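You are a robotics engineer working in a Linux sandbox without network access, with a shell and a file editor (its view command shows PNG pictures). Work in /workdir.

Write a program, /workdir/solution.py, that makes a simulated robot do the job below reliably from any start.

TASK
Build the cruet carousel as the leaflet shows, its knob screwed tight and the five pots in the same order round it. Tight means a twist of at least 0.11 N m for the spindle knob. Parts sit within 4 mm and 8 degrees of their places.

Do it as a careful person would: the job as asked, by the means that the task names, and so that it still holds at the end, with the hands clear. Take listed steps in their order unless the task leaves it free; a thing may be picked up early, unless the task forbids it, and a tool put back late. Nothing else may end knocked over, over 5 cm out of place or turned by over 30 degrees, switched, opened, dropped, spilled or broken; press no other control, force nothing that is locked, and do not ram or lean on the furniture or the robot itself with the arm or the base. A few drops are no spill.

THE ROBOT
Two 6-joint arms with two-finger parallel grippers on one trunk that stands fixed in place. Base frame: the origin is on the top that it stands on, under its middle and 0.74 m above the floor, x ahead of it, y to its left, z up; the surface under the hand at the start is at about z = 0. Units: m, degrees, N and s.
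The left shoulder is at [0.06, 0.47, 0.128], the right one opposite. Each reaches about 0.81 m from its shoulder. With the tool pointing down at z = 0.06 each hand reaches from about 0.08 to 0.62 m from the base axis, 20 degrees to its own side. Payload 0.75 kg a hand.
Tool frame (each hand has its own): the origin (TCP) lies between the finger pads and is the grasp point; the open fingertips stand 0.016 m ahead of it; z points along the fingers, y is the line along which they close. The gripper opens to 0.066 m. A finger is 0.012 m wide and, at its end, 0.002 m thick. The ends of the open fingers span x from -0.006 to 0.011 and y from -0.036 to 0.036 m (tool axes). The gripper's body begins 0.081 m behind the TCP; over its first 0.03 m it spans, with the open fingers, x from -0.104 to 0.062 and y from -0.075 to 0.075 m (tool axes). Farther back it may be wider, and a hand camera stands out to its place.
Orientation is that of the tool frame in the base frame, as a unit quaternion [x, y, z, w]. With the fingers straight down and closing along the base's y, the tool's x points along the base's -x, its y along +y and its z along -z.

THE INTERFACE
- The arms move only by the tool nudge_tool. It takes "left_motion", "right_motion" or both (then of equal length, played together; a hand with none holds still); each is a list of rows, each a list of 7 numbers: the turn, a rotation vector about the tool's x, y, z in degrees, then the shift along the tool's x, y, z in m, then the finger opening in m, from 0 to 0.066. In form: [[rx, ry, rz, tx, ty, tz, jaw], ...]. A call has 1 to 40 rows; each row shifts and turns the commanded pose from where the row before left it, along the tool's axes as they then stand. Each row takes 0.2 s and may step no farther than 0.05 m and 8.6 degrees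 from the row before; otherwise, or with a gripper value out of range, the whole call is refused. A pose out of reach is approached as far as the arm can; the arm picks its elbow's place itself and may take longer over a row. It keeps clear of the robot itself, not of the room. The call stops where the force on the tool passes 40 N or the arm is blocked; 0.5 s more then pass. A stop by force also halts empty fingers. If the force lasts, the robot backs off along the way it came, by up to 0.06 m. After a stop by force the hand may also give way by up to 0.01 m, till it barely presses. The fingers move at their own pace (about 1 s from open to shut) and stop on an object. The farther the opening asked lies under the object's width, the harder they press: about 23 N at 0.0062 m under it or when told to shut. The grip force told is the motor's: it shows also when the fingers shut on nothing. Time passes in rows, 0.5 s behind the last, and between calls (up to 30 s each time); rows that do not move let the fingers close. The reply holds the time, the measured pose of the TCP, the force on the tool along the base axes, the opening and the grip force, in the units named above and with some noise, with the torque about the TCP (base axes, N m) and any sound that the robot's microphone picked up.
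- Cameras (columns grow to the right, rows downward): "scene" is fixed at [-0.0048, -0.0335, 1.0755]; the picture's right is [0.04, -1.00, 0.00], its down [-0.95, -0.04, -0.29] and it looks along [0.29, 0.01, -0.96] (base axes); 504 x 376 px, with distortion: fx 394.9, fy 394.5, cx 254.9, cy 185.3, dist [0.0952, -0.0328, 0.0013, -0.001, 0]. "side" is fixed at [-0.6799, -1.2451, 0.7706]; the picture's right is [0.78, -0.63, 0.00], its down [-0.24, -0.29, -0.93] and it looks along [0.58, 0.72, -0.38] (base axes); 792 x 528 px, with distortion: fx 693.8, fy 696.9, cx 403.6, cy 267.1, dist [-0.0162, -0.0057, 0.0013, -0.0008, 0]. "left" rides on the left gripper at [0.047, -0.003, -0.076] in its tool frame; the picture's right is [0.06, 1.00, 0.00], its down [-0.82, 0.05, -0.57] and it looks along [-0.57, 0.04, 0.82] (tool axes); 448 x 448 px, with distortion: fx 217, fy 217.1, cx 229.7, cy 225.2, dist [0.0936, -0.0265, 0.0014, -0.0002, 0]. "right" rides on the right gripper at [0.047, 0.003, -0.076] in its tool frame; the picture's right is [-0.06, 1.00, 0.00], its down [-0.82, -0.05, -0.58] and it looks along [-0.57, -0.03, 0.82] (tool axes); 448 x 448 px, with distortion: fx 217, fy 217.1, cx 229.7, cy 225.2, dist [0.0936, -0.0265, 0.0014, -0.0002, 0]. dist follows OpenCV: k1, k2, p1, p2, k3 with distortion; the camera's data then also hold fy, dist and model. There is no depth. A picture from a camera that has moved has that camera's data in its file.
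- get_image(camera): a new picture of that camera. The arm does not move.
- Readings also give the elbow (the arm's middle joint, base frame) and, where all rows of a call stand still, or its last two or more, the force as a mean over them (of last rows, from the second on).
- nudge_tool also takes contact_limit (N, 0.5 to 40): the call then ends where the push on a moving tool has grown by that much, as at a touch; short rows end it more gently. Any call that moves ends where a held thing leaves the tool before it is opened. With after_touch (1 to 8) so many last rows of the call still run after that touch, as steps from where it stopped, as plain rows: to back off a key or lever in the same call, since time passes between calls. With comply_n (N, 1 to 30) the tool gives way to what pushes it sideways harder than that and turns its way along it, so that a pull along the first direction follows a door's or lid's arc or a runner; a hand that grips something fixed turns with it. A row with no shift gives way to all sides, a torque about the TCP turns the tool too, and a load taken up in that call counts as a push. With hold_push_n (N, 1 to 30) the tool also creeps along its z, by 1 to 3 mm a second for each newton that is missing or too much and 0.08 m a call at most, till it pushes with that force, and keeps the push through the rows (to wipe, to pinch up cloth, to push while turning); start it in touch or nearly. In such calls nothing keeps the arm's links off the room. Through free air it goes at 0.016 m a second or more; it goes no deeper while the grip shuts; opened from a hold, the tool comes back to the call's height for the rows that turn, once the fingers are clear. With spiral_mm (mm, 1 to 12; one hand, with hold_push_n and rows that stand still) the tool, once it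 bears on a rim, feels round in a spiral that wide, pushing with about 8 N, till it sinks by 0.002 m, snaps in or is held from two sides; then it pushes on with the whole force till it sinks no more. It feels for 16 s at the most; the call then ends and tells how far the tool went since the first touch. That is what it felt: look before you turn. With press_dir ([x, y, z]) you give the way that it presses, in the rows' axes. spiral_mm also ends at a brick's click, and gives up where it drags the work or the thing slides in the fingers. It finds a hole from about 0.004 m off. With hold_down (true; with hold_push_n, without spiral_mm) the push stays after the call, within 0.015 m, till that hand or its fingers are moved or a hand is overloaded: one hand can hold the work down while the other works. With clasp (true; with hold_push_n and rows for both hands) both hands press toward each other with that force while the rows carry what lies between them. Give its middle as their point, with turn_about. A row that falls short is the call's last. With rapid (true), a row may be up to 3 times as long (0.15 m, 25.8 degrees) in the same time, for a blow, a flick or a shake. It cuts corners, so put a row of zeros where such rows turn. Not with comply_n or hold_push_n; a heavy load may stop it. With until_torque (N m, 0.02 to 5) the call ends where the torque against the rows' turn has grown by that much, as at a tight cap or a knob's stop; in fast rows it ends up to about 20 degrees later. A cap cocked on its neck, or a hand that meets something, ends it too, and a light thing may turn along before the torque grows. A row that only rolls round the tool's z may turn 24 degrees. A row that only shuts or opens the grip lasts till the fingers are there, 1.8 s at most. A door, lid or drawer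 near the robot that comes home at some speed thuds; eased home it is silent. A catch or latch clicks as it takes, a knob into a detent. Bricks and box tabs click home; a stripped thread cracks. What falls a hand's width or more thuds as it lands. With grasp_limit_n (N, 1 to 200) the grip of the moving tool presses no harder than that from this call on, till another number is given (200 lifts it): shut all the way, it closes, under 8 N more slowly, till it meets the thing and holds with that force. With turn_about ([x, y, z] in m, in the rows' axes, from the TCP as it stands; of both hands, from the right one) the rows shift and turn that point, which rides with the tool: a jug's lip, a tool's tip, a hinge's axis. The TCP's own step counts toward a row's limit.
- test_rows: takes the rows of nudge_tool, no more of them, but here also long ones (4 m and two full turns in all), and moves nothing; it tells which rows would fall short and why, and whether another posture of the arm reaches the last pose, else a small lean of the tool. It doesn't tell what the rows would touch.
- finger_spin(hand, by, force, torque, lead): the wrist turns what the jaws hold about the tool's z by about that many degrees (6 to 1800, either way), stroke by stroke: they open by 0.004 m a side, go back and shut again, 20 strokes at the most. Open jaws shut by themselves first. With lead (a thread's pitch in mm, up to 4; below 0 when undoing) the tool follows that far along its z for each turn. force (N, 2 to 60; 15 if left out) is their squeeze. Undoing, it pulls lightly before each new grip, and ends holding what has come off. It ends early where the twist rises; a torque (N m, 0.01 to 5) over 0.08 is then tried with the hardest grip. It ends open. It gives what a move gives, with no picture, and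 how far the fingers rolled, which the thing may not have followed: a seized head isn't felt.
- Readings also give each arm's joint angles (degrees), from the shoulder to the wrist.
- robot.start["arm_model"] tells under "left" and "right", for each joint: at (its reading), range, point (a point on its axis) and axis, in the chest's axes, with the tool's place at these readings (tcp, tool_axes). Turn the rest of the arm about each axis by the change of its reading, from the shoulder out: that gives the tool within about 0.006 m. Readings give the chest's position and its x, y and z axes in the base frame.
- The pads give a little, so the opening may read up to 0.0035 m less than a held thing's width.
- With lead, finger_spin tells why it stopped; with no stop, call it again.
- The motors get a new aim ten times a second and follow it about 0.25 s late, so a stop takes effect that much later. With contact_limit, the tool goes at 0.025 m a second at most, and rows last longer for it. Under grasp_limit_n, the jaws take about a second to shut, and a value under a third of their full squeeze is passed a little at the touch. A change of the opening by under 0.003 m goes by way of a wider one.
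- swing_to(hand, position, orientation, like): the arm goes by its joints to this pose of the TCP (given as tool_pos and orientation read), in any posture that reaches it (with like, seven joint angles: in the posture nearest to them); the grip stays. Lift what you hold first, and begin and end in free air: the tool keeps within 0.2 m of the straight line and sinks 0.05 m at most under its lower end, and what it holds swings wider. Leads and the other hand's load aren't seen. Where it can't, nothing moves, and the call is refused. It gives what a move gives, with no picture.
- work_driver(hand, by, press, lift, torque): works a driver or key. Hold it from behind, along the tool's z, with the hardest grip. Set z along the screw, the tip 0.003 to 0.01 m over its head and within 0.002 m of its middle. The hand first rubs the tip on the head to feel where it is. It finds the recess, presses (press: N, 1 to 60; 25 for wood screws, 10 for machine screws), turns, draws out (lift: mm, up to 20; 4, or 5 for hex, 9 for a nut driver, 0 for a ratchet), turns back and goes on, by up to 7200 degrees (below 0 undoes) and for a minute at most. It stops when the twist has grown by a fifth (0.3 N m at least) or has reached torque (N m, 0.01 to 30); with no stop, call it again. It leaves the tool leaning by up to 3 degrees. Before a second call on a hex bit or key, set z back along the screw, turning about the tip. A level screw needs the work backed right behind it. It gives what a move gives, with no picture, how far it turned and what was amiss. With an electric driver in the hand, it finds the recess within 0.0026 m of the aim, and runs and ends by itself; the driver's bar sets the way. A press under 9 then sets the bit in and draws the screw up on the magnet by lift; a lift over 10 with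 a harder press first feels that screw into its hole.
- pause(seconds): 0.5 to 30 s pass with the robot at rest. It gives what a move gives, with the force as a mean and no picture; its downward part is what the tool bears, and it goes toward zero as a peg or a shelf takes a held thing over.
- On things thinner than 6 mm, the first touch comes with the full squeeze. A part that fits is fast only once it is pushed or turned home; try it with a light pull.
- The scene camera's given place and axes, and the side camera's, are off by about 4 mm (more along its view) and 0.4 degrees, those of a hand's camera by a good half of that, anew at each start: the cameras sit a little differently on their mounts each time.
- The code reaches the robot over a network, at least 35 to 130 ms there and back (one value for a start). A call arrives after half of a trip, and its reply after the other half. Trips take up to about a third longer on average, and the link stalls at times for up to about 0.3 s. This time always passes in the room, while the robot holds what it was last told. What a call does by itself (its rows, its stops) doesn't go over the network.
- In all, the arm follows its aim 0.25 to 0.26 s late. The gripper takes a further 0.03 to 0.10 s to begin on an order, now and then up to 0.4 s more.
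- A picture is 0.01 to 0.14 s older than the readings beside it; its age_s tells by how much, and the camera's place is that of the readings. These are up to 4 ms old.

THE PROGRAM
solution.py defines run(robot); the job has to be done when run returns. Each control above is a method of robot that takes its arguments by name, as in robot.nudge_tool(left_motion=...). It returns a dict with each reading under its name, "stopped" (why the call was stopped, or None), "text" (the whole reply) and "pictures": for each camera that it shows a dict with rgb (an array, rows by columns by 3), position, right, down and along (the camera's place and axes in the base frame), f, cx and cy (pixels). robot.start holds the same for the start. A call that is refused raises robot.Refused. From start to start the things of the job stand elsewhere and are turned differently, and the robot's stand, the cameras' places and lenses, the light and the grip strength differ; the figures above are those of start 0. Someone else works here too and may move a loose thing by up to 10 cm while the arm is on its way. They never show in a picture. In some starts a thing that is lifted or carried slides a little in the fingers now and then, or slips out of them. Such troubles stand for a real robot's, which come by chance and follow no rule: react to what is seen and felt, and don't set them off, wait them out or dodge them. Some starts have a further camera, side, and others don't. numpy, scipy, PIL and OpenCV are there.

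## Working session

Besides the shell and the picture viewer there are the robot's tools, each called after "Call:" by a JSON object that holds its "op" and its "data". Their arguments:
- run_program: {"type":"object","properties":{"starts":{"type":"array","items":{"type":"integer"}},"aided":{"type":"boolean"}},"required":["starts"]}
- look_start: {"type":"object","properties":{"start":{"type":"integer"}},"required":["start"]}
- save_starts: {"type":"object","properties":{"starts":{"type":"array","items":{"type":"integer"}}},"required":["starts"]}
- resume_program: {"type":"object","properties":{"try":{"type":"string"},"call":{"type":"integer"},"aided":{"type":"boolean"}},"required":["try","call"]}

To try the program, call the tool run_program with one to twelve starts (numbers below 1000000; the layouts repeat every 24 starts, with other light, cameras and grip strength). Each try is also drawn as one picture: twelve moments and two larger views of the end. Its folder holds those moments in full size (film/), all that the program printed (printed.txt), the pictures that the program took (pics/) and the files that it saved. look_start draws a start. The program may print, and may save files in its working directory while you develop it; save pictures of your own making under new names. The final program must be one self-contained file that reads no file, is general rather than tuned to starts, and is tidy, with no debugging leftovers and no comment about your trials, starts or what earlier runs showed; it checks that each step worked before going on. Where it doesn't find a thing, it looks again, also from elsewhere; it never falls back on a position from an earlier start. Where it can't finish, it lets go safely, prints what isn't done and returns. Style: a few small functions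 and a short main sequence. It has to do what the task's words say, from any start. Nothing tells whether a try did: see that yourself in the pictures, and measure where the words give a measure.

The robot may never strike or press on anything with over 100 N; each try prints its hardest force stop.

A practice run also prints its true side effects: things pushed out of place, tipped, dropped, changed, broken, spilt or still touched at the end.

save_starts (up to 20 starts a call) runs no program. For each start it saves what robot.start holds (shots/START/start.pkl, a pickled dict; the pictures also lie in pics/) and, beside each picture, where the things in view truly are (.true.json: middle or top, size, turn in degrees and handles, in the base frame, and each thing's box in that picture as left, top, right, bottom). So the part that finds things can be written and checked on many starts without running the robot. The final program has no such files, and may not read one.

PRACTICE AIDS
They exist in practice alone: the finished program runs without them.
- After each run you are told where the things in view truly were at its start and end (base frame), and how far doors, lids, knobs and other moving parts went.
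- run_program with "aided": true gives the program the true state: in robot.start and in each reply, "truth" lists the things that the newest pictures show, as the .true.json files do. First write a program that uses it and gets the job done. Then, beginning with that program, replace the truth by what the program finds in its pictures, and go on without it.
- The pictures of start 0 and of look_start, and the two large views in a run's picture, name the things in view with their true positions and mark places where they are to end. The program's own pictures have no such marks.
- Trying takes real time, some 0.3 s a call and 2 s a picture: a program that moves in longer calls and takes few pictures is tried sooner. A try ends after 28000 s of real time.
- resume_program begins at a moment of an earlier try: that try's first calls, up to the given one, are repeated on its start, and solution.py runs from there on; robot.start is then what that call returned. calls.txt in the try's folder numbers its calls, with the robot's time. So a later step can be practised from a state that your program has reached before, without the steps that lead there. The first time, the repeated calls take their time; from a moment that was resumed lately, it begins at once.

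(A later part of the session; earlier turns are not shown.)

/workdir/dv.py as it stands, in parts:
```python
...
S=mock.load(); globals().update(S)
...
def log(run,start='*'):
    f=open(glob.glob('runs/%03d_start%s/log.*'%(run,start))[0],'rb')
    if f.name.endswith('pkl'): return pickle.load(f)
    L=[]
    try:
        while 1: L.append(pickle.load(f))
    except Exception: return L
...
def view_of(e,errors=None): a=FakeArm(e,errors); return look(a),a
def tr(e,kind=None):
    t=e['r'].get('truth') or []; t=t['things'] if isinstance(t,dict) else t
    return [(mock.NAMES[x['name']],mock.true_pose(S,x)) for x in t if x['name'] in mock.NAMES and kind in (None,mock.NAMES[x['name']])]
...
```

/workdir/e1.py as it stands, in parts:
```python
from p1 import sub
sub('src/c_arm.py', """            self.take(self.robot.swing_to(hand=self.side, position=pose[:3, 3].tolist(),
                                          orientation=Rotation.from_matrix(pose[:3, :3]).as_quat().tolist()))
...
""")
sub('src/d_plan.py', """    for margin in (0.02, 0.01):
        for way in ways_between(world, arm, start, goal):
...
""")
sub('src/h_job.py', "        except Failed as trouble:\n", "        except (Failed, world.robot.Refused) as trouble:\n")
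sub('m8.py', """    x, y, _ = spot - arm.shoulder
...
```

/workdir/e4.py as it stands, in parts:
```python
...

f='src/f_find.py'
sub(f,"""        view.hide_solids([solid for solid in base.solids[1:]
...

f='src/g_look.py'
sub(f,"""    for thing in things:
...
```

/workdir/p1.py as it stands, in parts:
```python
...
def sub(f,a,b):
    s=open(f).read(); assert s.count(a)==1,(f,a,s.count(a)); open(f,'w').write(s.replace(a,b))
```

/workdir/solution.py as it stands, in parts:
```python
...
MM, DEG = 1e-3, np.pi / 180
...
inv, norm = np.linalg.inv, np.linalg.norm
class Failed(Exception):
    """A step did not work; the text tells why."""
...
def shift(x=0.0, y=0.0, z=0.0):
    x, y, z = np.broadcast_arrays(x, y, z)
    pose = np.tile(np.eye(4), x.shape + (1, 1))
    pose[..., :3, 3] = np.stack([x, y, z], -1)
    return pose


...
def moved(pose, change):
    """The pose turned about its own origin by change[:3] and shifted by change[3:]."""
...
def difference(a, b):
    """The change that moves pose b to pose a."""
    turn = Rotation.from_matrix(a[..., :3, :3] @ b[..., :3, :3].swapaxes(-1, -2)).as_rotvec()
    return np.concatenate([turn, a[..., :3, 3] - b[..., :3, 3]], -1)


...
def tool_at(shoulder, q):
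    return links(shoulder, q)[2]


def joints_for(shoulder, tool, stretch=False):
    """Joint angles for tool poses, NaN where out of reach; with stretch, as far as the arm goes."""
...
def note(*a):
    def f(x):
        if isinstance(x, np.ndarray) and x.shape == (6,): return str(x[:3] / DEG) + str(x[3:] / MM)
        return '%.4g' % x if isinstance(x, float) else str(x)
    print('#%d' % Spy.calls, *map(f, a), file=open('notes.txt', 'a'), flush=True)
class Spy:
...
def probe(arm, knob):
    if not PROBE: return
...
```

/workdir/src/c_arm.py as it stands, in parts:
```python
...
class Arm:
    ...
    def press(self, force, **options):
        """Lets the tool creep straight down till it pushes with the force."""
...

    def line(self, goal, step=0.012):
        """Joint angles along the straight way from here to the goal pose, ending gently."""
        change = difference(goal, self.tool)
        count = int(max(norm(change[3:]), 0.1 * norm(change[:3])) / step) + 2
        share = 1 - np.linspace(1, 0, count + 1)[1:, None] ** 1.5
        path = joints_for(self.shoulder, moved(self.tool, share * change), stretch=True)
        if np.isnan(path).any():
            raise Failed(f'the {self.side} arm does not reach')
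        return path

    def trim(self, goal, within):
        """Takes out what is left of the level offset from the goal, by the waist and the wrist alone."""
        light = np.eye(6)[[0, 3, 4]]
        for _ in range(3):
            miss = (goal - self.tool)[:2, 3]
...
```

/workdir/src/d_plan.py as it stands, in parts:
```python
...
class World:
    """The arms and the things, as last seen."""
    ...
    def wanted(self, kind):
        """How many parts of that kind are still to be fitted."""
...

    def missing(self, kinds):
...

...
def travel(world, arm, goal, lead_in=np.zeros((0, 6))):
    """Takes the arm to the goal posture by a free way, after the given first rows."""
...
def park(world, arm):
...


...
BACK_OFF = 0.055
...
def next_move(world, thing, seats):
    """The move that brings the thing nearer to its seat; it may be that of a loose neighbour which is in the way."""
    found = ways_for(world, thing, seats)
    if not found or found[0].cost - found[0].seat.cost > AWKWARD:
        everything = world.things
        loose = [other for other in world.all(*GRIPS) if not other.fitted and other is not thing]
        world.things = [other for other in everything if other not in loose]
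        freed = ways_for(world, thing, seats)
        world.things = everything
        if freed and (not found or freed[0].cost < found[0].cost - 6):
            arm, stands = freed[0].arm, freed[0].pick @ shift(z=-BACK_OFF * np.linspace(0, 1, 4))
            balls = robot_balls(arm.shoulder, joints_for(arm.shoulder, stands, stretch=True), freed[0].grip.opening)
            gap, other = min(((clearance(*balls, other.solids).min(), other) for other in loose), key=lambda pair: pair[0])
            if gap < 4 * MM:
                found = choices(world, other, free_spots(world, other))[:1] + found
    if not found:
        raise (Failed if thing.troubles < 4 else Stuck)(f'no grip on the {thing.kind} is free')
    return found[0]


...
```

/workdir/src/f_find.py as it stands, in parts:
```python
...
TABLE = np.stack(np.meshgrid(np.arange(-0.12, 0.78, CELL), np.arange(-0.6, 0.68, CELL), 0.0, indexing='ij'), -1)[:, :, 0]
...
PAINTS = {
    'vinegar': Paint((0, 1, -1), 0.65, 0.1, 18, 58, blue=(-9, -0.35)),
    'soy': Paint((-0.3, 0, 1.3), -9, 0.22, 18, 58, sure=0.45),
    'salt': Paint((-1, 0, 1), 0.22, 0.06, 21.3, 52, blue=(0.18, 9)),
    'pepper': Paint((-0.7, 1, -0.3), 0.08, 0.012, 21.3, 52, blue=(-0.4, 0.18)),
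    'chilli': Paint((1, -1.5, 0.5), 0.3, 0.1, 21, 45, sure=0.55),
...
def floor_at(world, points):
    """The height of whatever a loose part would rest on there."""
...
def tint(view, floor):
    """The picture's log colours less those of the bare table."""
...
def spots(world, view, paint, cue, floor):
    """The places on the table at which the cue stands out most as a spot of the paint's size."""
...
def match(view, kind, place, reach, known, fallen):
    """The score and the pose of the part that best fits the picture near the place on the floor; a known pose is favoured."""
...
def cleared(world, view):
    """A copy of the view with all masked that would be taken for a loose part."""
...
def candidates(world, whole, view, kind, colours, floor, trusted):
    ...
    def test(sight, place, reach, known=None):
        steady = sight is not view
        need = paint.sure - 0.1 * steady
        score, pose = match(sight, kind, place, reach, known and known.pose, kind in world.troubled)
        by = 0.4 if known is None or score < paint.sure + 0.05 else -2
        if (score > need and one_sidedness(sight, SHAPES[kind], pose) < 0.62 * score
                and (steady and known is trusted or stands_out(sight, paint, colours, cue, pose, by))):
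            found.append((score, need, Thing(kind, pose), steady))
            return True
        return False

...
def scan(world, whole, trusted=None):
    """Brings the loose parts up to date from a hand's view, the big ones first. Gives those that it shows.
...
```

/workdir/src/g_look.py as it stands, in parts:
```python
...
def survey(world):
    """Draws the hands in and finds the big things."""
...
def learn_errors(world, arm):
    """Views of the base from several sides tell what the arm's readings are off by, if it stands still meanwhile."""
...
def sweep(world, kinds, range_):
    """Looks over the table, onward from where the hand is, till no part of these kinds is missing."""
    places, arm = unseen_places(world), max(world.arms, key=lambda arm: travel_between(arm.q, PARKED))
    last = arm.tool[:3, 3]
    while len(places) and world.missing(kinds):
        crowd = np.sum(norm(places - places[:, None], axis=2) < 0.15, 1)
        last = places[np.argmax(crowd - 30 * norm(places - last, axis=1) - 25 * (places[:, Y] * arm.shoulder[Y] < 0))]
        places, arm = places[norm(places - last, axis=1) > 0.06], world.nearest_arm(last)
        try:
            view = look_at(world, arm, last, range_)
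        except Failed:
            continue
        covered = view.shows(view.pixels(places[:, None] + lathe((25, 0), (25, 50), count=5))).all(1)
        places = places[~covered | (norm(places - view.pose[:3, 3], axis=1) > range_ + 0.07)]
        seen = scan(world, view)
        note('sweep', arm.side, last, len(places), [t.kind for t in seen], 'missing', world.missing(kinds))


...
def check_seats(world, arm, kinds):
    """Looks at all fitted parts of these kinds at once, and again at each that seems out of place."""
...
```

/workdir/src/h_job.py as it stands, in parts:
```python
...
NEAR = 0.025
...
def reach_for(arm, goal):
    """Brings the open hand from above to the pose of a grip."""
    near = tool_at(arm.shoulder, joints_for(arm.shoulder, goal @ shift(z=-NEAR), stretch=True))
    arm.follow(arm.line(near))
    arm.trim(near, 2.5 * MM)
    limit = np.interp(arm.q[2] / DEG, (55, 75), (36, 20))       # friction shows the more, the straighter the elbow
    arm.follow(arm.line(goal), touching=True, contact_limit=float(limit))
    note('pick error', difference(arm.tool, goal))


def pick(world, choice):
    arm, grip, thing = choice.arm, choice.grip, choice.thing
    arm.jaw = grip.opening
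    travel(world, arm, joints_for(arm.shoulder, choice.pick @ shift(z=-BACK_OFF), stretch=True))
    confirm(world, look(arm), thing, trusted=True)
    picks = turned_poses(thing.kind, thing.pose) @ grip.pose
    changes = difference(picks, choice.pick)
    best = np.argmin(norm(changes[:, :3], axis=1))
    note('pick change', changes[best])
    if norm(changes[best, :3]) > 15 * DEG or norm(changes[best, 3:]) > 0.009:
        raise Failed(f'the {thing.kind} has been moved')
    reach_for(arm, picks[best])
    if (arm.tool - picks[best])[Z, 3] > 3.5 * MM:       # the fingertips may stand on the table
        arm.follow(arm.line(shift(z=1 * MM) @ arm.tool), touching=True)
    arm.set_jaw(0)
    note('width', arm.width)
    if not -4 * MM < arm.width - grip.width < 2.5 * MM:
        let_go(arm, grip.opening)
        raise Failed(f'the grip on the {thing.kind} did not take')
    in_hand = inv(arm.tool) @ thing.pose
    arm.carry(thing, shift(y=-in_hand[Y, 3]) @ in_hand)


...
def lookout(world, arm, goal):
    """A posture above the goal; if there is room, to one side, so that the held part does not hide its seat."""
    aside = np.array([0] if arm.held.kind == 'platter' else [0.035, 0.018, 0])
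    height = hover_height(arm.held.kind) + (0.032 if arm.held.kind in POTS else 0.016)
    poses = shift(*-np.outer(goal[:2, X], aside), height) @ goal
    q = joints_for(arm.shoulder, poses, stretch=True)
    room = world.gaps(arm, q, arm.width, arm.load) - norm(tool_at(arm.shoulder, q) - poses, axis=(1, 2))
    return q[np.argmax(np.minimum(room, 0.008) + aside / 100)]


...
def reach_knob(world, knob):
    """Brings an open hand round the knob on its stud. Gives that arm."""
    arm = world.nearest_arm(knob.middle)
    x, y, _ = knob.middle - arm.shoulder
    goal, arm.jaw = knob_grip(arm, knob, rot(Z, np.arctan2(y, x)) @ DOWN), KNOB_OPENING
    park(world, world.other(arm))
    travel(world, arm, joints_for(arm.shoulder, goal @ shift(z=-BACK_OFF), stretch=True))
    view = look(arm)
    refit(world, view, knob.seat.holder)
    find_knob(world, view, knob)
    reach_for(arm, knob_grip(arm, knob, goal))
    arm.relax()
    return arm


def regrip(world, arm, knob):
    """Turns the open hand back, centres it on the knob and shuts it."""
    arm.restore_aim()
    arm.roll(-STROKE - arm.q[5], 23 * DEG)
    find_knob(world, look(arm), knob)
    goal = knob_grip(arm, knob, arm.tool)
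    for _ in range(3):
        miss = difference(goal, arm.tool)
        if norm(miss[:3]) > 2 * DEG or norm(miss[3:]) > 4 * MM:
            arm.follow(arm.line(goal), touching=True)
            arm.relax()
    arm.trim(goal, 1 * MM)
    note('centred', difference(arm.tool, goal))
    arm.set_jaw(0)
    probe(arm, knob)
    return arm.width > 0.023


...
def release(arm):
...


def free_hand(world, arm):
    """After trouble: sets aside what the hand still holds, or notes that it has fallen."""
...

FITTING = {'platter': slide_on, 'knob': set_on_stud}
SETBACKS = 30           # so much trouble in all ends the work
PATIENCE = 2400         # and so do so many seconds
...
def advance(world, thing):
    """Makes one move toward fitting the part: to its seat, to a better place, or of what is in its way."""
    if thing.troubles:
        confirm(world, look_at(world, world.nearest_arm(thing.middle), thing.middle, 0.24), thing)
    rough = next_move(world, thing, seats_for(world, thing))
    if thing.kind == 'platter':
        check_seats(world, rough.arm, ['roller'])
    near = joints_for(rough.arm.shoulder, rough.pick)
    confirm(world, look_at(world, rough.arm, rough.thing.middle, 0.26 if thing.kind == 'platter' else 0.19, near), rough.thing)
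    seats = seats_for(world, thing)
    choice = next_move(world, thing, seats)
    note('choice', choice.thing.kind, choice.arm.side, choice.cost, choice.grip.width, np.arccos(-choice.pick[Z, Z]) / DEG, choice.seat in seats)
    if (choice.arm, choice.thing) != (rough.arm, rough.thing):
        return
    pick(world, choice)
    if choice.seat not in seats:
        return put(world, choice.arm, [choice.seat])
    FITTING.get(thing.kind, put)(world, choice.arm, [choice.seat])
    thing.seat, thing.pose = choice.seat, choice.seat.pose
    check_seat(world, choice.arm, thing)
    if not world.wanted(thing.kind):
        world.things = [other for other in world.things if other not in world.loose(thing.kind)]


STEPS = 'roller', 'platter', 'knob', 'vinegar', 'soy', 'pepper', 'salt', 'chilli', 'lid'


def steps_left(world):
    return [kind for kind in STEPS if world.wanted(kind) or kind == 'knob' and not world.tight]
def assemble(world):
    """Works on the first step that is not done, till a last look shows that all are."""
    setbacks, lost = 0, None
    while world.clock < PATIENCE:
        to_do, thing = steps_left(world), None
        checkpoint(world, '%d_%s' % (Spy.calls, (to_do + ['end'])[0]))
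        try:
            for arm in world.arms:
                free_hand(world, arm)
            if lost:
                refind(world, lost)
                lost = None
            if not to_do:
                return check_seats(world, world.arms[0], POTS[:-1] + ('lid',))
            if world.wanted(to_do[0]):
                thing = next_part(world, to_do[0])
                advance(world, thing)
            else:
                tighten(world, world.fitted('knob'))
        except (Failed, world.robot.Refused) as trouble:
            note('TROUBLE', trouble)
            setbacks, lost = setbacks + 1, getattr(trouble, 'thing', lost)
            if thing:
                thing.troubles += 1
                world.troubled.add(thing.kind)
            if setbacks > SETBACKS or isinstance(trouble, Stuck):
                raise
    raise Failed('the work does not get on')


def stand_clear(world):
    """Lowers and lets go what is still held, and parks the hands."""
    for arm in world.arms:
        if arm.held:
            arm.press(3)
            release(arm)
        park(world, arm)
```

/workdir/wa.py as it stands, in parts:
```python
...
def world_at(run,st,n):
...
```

View /workdir/v/c.png

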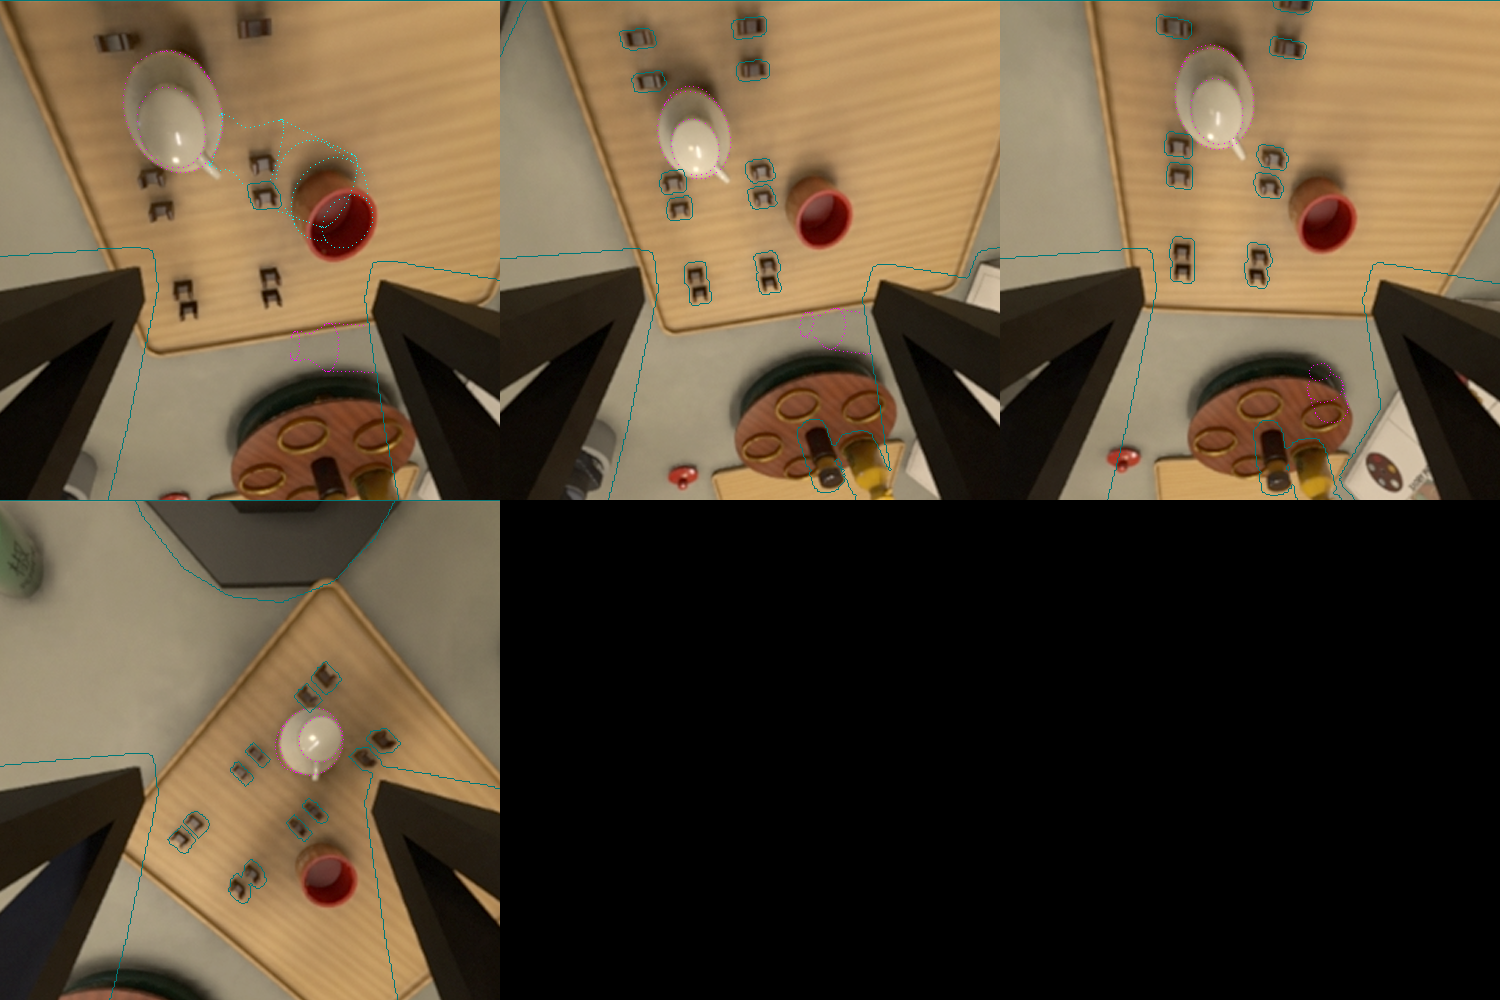

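```bash
cd /workdir; mkdir -p old/src_0900 && cp src/*.py old/src_0900/; python - <<'E'
from p1 import sub
sub('src/f_find.py', """        by = 0.4 if known is None or score < paint.sure + 0.05 else -2
""", """        by = -2 if score > paint.sure + (0.05 if known else 0.25) else 0.4      # with a clear outline the hue will do
""")
sub('src/c_arm.py', """        change = difference(goal, self.tool)
        count = int(max(norm(change[3:]), 0.1 * norm(change[:3])) / step) + 2
        share = 1 - np.linspace(1, 0, count + 1)[1:, None] ** 1.5
        path = joints_for(self.shoulder, moved(self.tool, share * change), stretch=True)
        if np.isnan(path).any():
            raise Failed(f'the {self.side} arm does not reach')
        return path
""", """        change = difference(goal, self.tool)
        count = int(max(norm(change[3:]), 0.1 * norm(change[:3])) / step) + 2
        share = 1 - np.linspace(1, 0, count + 1)[1:, None] ** 1.5
        return self.reaching(moved(self.tool, share * change))

    def reaching(self, poses):
        \"\"\"Joint angles for the tool's poses, as far as the arm stretches.\"\"\"
        q = joints_for(self.shoulder, poses, stretch=True)
        if np.isnan(q).any():
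            raise Failed(f'the {self.side} arm does not reach')
        return q
""")
sub('src/h_job.py', "    near = tool_at(arm.shoulder, joints_for(arm.shoulder, goal @ shift(z=-NEAR), stretch=True))\n", "    near = tool_at(arm.shoulder, arm.reaching(goal @ shift(z=-NEAR)))\n")
sub('src/h_job.py', "    travel(world, arm, joints_for(arm.shoulder, choice.pick @ shift(z=-BACK_OFF), stretch=True))\n", "    travel(world, arm, arm.reaching(choice.pick @ shift(z=-BACK_OFF)))\n")
sub('src/h_job.py', "    travel(world, arm, joints_for(arm.shoulder, goal @ shift(z=-BACK_OFF), stretch=True))\n", "    travel(world, arm, arm.reaching(goal @ shift(z=-BACK_OFF)))\n")
sub('src/h_job.py', "    return q[np.argmax(np.minimum(room, 0.008) + aside / 100)]\n", "    return q[np.argmax(np.minimum(np.nan_to_num(room, nan=-9), 0.008) + aside / 100)]\n")
sub('src/d_plan.py', "        if freed and (not found or freed[0].cost < found[0].cost - 6):\n", "        if loose and freed and (not found or freed[0].cost < found[0].cost - 6):\n")
sub('src/h_job.py', """    if thing.kind == 'platter':
        check_seats(world, rough.arm, ['roller'])
""", """    if thing.kind in COVERS:
        check_seats(world, rough.arm, [COVERS[thing.kind]])
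""")
sub('src/h_job.py', """FITTING = {'platter': slide_on, 'knob': set_on_stud}
""", """STEPS = 'roller', 'platter', 'knob', 'vinegar', 'soy', 'pepper', 'salt', 'chilli', 'lid'      # the leaflet's order
FITTING = {'platter': slide_on, 'knob': set_on_stud}
COVERS = {'platter': 'roller', 'lid': 'chilli'}      # what a part hides is checked once more before it goes on
""")
sub('src/h_job.py', """STEPS = 'roller', 'platter', 'knob', 'vinegar', 'soy', 'pepper', 'salt', 'chilli', 'lid'


def steps_left""", """def get_bearings(world):
    \"\"\"Finds the things and learns the arms' errors; where that goes wrong, it begins anew.\"\"\"
    for tries_left in (2, 1, 0):
        try:
            survey(world)
            for arm in world.arms[::-1]:
                learn_errors(world, arm)
            return sweep(world, PAINTS, 0.32)
        except (Failed, world.robot.Refused) as trouble:
            note('TROUBLE at first', trouble)
            if not tries_left:
                raise


def steps_left""")
s=open('src/h_job.py').read()
s=s[:s.index('def stand_clear')]+'''def lay_down(world, arm):
    """Sets aside what the hand still holds; failing that, lowers it where it is and lets go."""
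    try:
        free_hand(world, arm)
    except Failed:
        if arm.held:
            for _ in range(3):
                arm.press(3)
            release(arm)


def stand_clear(world):
    for arm in world.arms:
        try:
            lay_down(world, arm)
            park(world, arm)
        except (Failed, world.robot.Refused) as trouble:
            print(f'The {arm.side} arm is not parked: {trouble}.')


def run(robot):
    world = World(robot)
    try:
        get_bearings(world)
        assemble(world)
        print('The carousel is built.')
    except (Failed, robot.Refused) as trouble:
        print(f"Giving up: {trouble}. Not done: {', '.join(steps_left(world)) or 'the last check'}.")
    stand_clear(world)
'''
s=s.replace("    probe(arm, knob)\n    return arm.width","    return arm.width").replace("        probe(arm, knob)\n","")
open('src/h_job.py','w').write(s)
sub('src/g_look.py', """        seen = scan(world, view)
        note('sweep', arm.side, last, len(places), [t.kind for t in seen], 'missing', world.missing(kinds))
""", """        scan(world, view)
        note('sweep', arm.side, last, len(places), 'missing', world.missing(kinds))
""")
sub('src/h_job.py', """        except (Failed, world.robot.Refused) as trouble:
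            note('TROUBLE at first', trouble)
""", """        except (Failed, world.robot.Refused):
            note('TROUBLE at first', traceback.format_exc()[-300:])
""")
E
cat > m9.py <<'E'
real_run, world_init = run, World.__init__
def spied_init(self, robot): world_init(self, robot); robot.world = self
World.__init__ = spied_init
def run(robot):
    try: real_run(Spy(robot))
    except Exception: traceback.print_exc()
E
cat > final.py <<'E'
import glob, re, ast
s = ''.join(open(f).read() for f in sorted(glob.glob('src/[a-w]_*.py')))
s = ''.join(l for l in s.splitlines(True) if not re.match(r'\s*(note|checkpoint|probe)\(', l))
ast.parse(s); open('solution.py', 'w').write(s); print(len(s.splitlines()), 'lines')
E
cat mock.py; python final.py; python -m pyflakes solution.py 2>&1 | head; sh build.sh m9.py; python undefined.py
cat > t64.py <<'E'
from wa import *
import wa, sys
so=S['stands_out']
for spec in sys.argv[1:]:
    run,st=map(int,spec.split(':')); L=log(run,st); wa.log=lambda *a:L; count=0
    for e in L:
        if e['name']!='get_image' or e['kw']['camera']=='scene' or e['n']<28 or e['n']>420 or e['arms'][e['kw']['camera']]['held']: continue
        if not any(k=='roller tray' for k,_,_ in e['things']) or e['n']%2: continue
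        w=world_at(run,st,e['n']); whole,a=view_of(e); v=cleared(w,whole); floor=floor_at(w,TABLE); col=tint(v,floor); count+=1
        for kind in PAINTS:
            if not w.wanted(kind): continue
            paint=PAINTS[kind]; cue=np.maximum(col@np.float32(paint.weights),paint.least)
            for pl in spots(w,v,paint,cue,floor):
                sc,p=match(v,kind,pl,0.012 if kind=='roller' else 0.03,None,False)
                if sc>paint.sure+0.25 and not so(v,paint,col,cue,p,0.4) and so(v,paint,col,cue,p,-2):
                    near=min([(round(norm(P[:2,3]-p[:2,3])/MM),k) for k,P in tr(e)] or [0])
                    print(run,st,e['n'],kind,'%.2f'%sc,near,flush=True)
    print(spec,'pictures',count,flush=True)
E
(timeout 500 python t64.py 27:72 27:88 25:32 25:35 > t64a.log 2>&1 &) ; timeout 500 python t64.py 27:74 25:34 25:36 25:49 > t64b.log 2>&1; sleep 5; cat t64a.log t64b.log
```

```text
"""offline helpers: a World from the saved truth"""
import numpy as np, pickle, glob, json
from util import start, truth, top
NAMES={'cruet stand base':'base','roller':'roller','cruet platter':'platter','soy cruet':'soy','vinegar cruet':'vinegar','salt shaker':'salt','pepper shaker':'pepper','chilli pot':'chilli','chilli pot lid':'lid','spindle knob':'knob','cruet carousel leaflet':'leaflet','roller tray':'roller tray','platter tray':'platter tray'}
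def load(*files):
    g={}; exec(compile(''.join(open(f).read() for f in (files or sorted(glob.glob('src/[a-w]_*.py')))),'src','exec'),g); return g
def true_pose(S,t):
    shift,rot=S['shift'],S['rot']; k=NAMES[t['name']]; c=t['centre']; yaw=np.radians(t['yaw']); h=t['size'][2]
    if k=='roller': return shift(*c)@rot(2,yaw)@rot(1,np.pi/2)
    if k=='leaflet': return shift(c[0],c[1],0)@rot(2,yaw+np.pi/2)@shift(-0.0965,0,0)
    if 'tray' in k or k=='platter': yaw+=np.pi/2
    if t['tilt']>60: return shift(*c)@rot(2,yaw)@rot(0,np.pi/2)@shift(z=-h/2)
    T=shift(*c)@rot(2,yaw)@shift(z=-h/2)
    if k in('soy','vinegar'): T=T@shift(x=-0.001)
    return T
class R:
    def __init__(s,i): s.start=start(i)
TRAYS={0:(0.321,0.245,0),3:(0.371,0.345,0),4:(0.321,0.345,0),9:(0.321,0.295,0),11:(0.321,0.295,0),13:(0.321,0.295,0),14:(0.335,0.285,-9),15:(0.321,0.295,0),16:(0.321,0.295,0),18:(0.321,0.295,0),20:(0.321,0.295,0),21:(0.371,0.345,0),22:(0.321,0.245,0)}
def world(S,i):
    w=S['World'](R(i))
    for t in truth(i): w.things.append(S['Thing'](NAMES[t['name']],true_pose(S,t)))
    if not w.all('roller tray'):
        x,y,a=TRAYS[i]; w.things.append(S['Thing']('roller tray',S['shift'](x,y)@S['rot'](2,np.radians(a))))
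    return w
2184 lines
python3.13: No module named pyflakes
unused ['LOG', '_', 'fork', 'probe', 'restored', 'true_pose']
27 72 278 soy 0.80 (2, 'soy')
27:72 pictures 38
27 74 300 vinegar 0.75 (12, 'vinegar')
27:74 pictures 49
25:34 pictures 36
```

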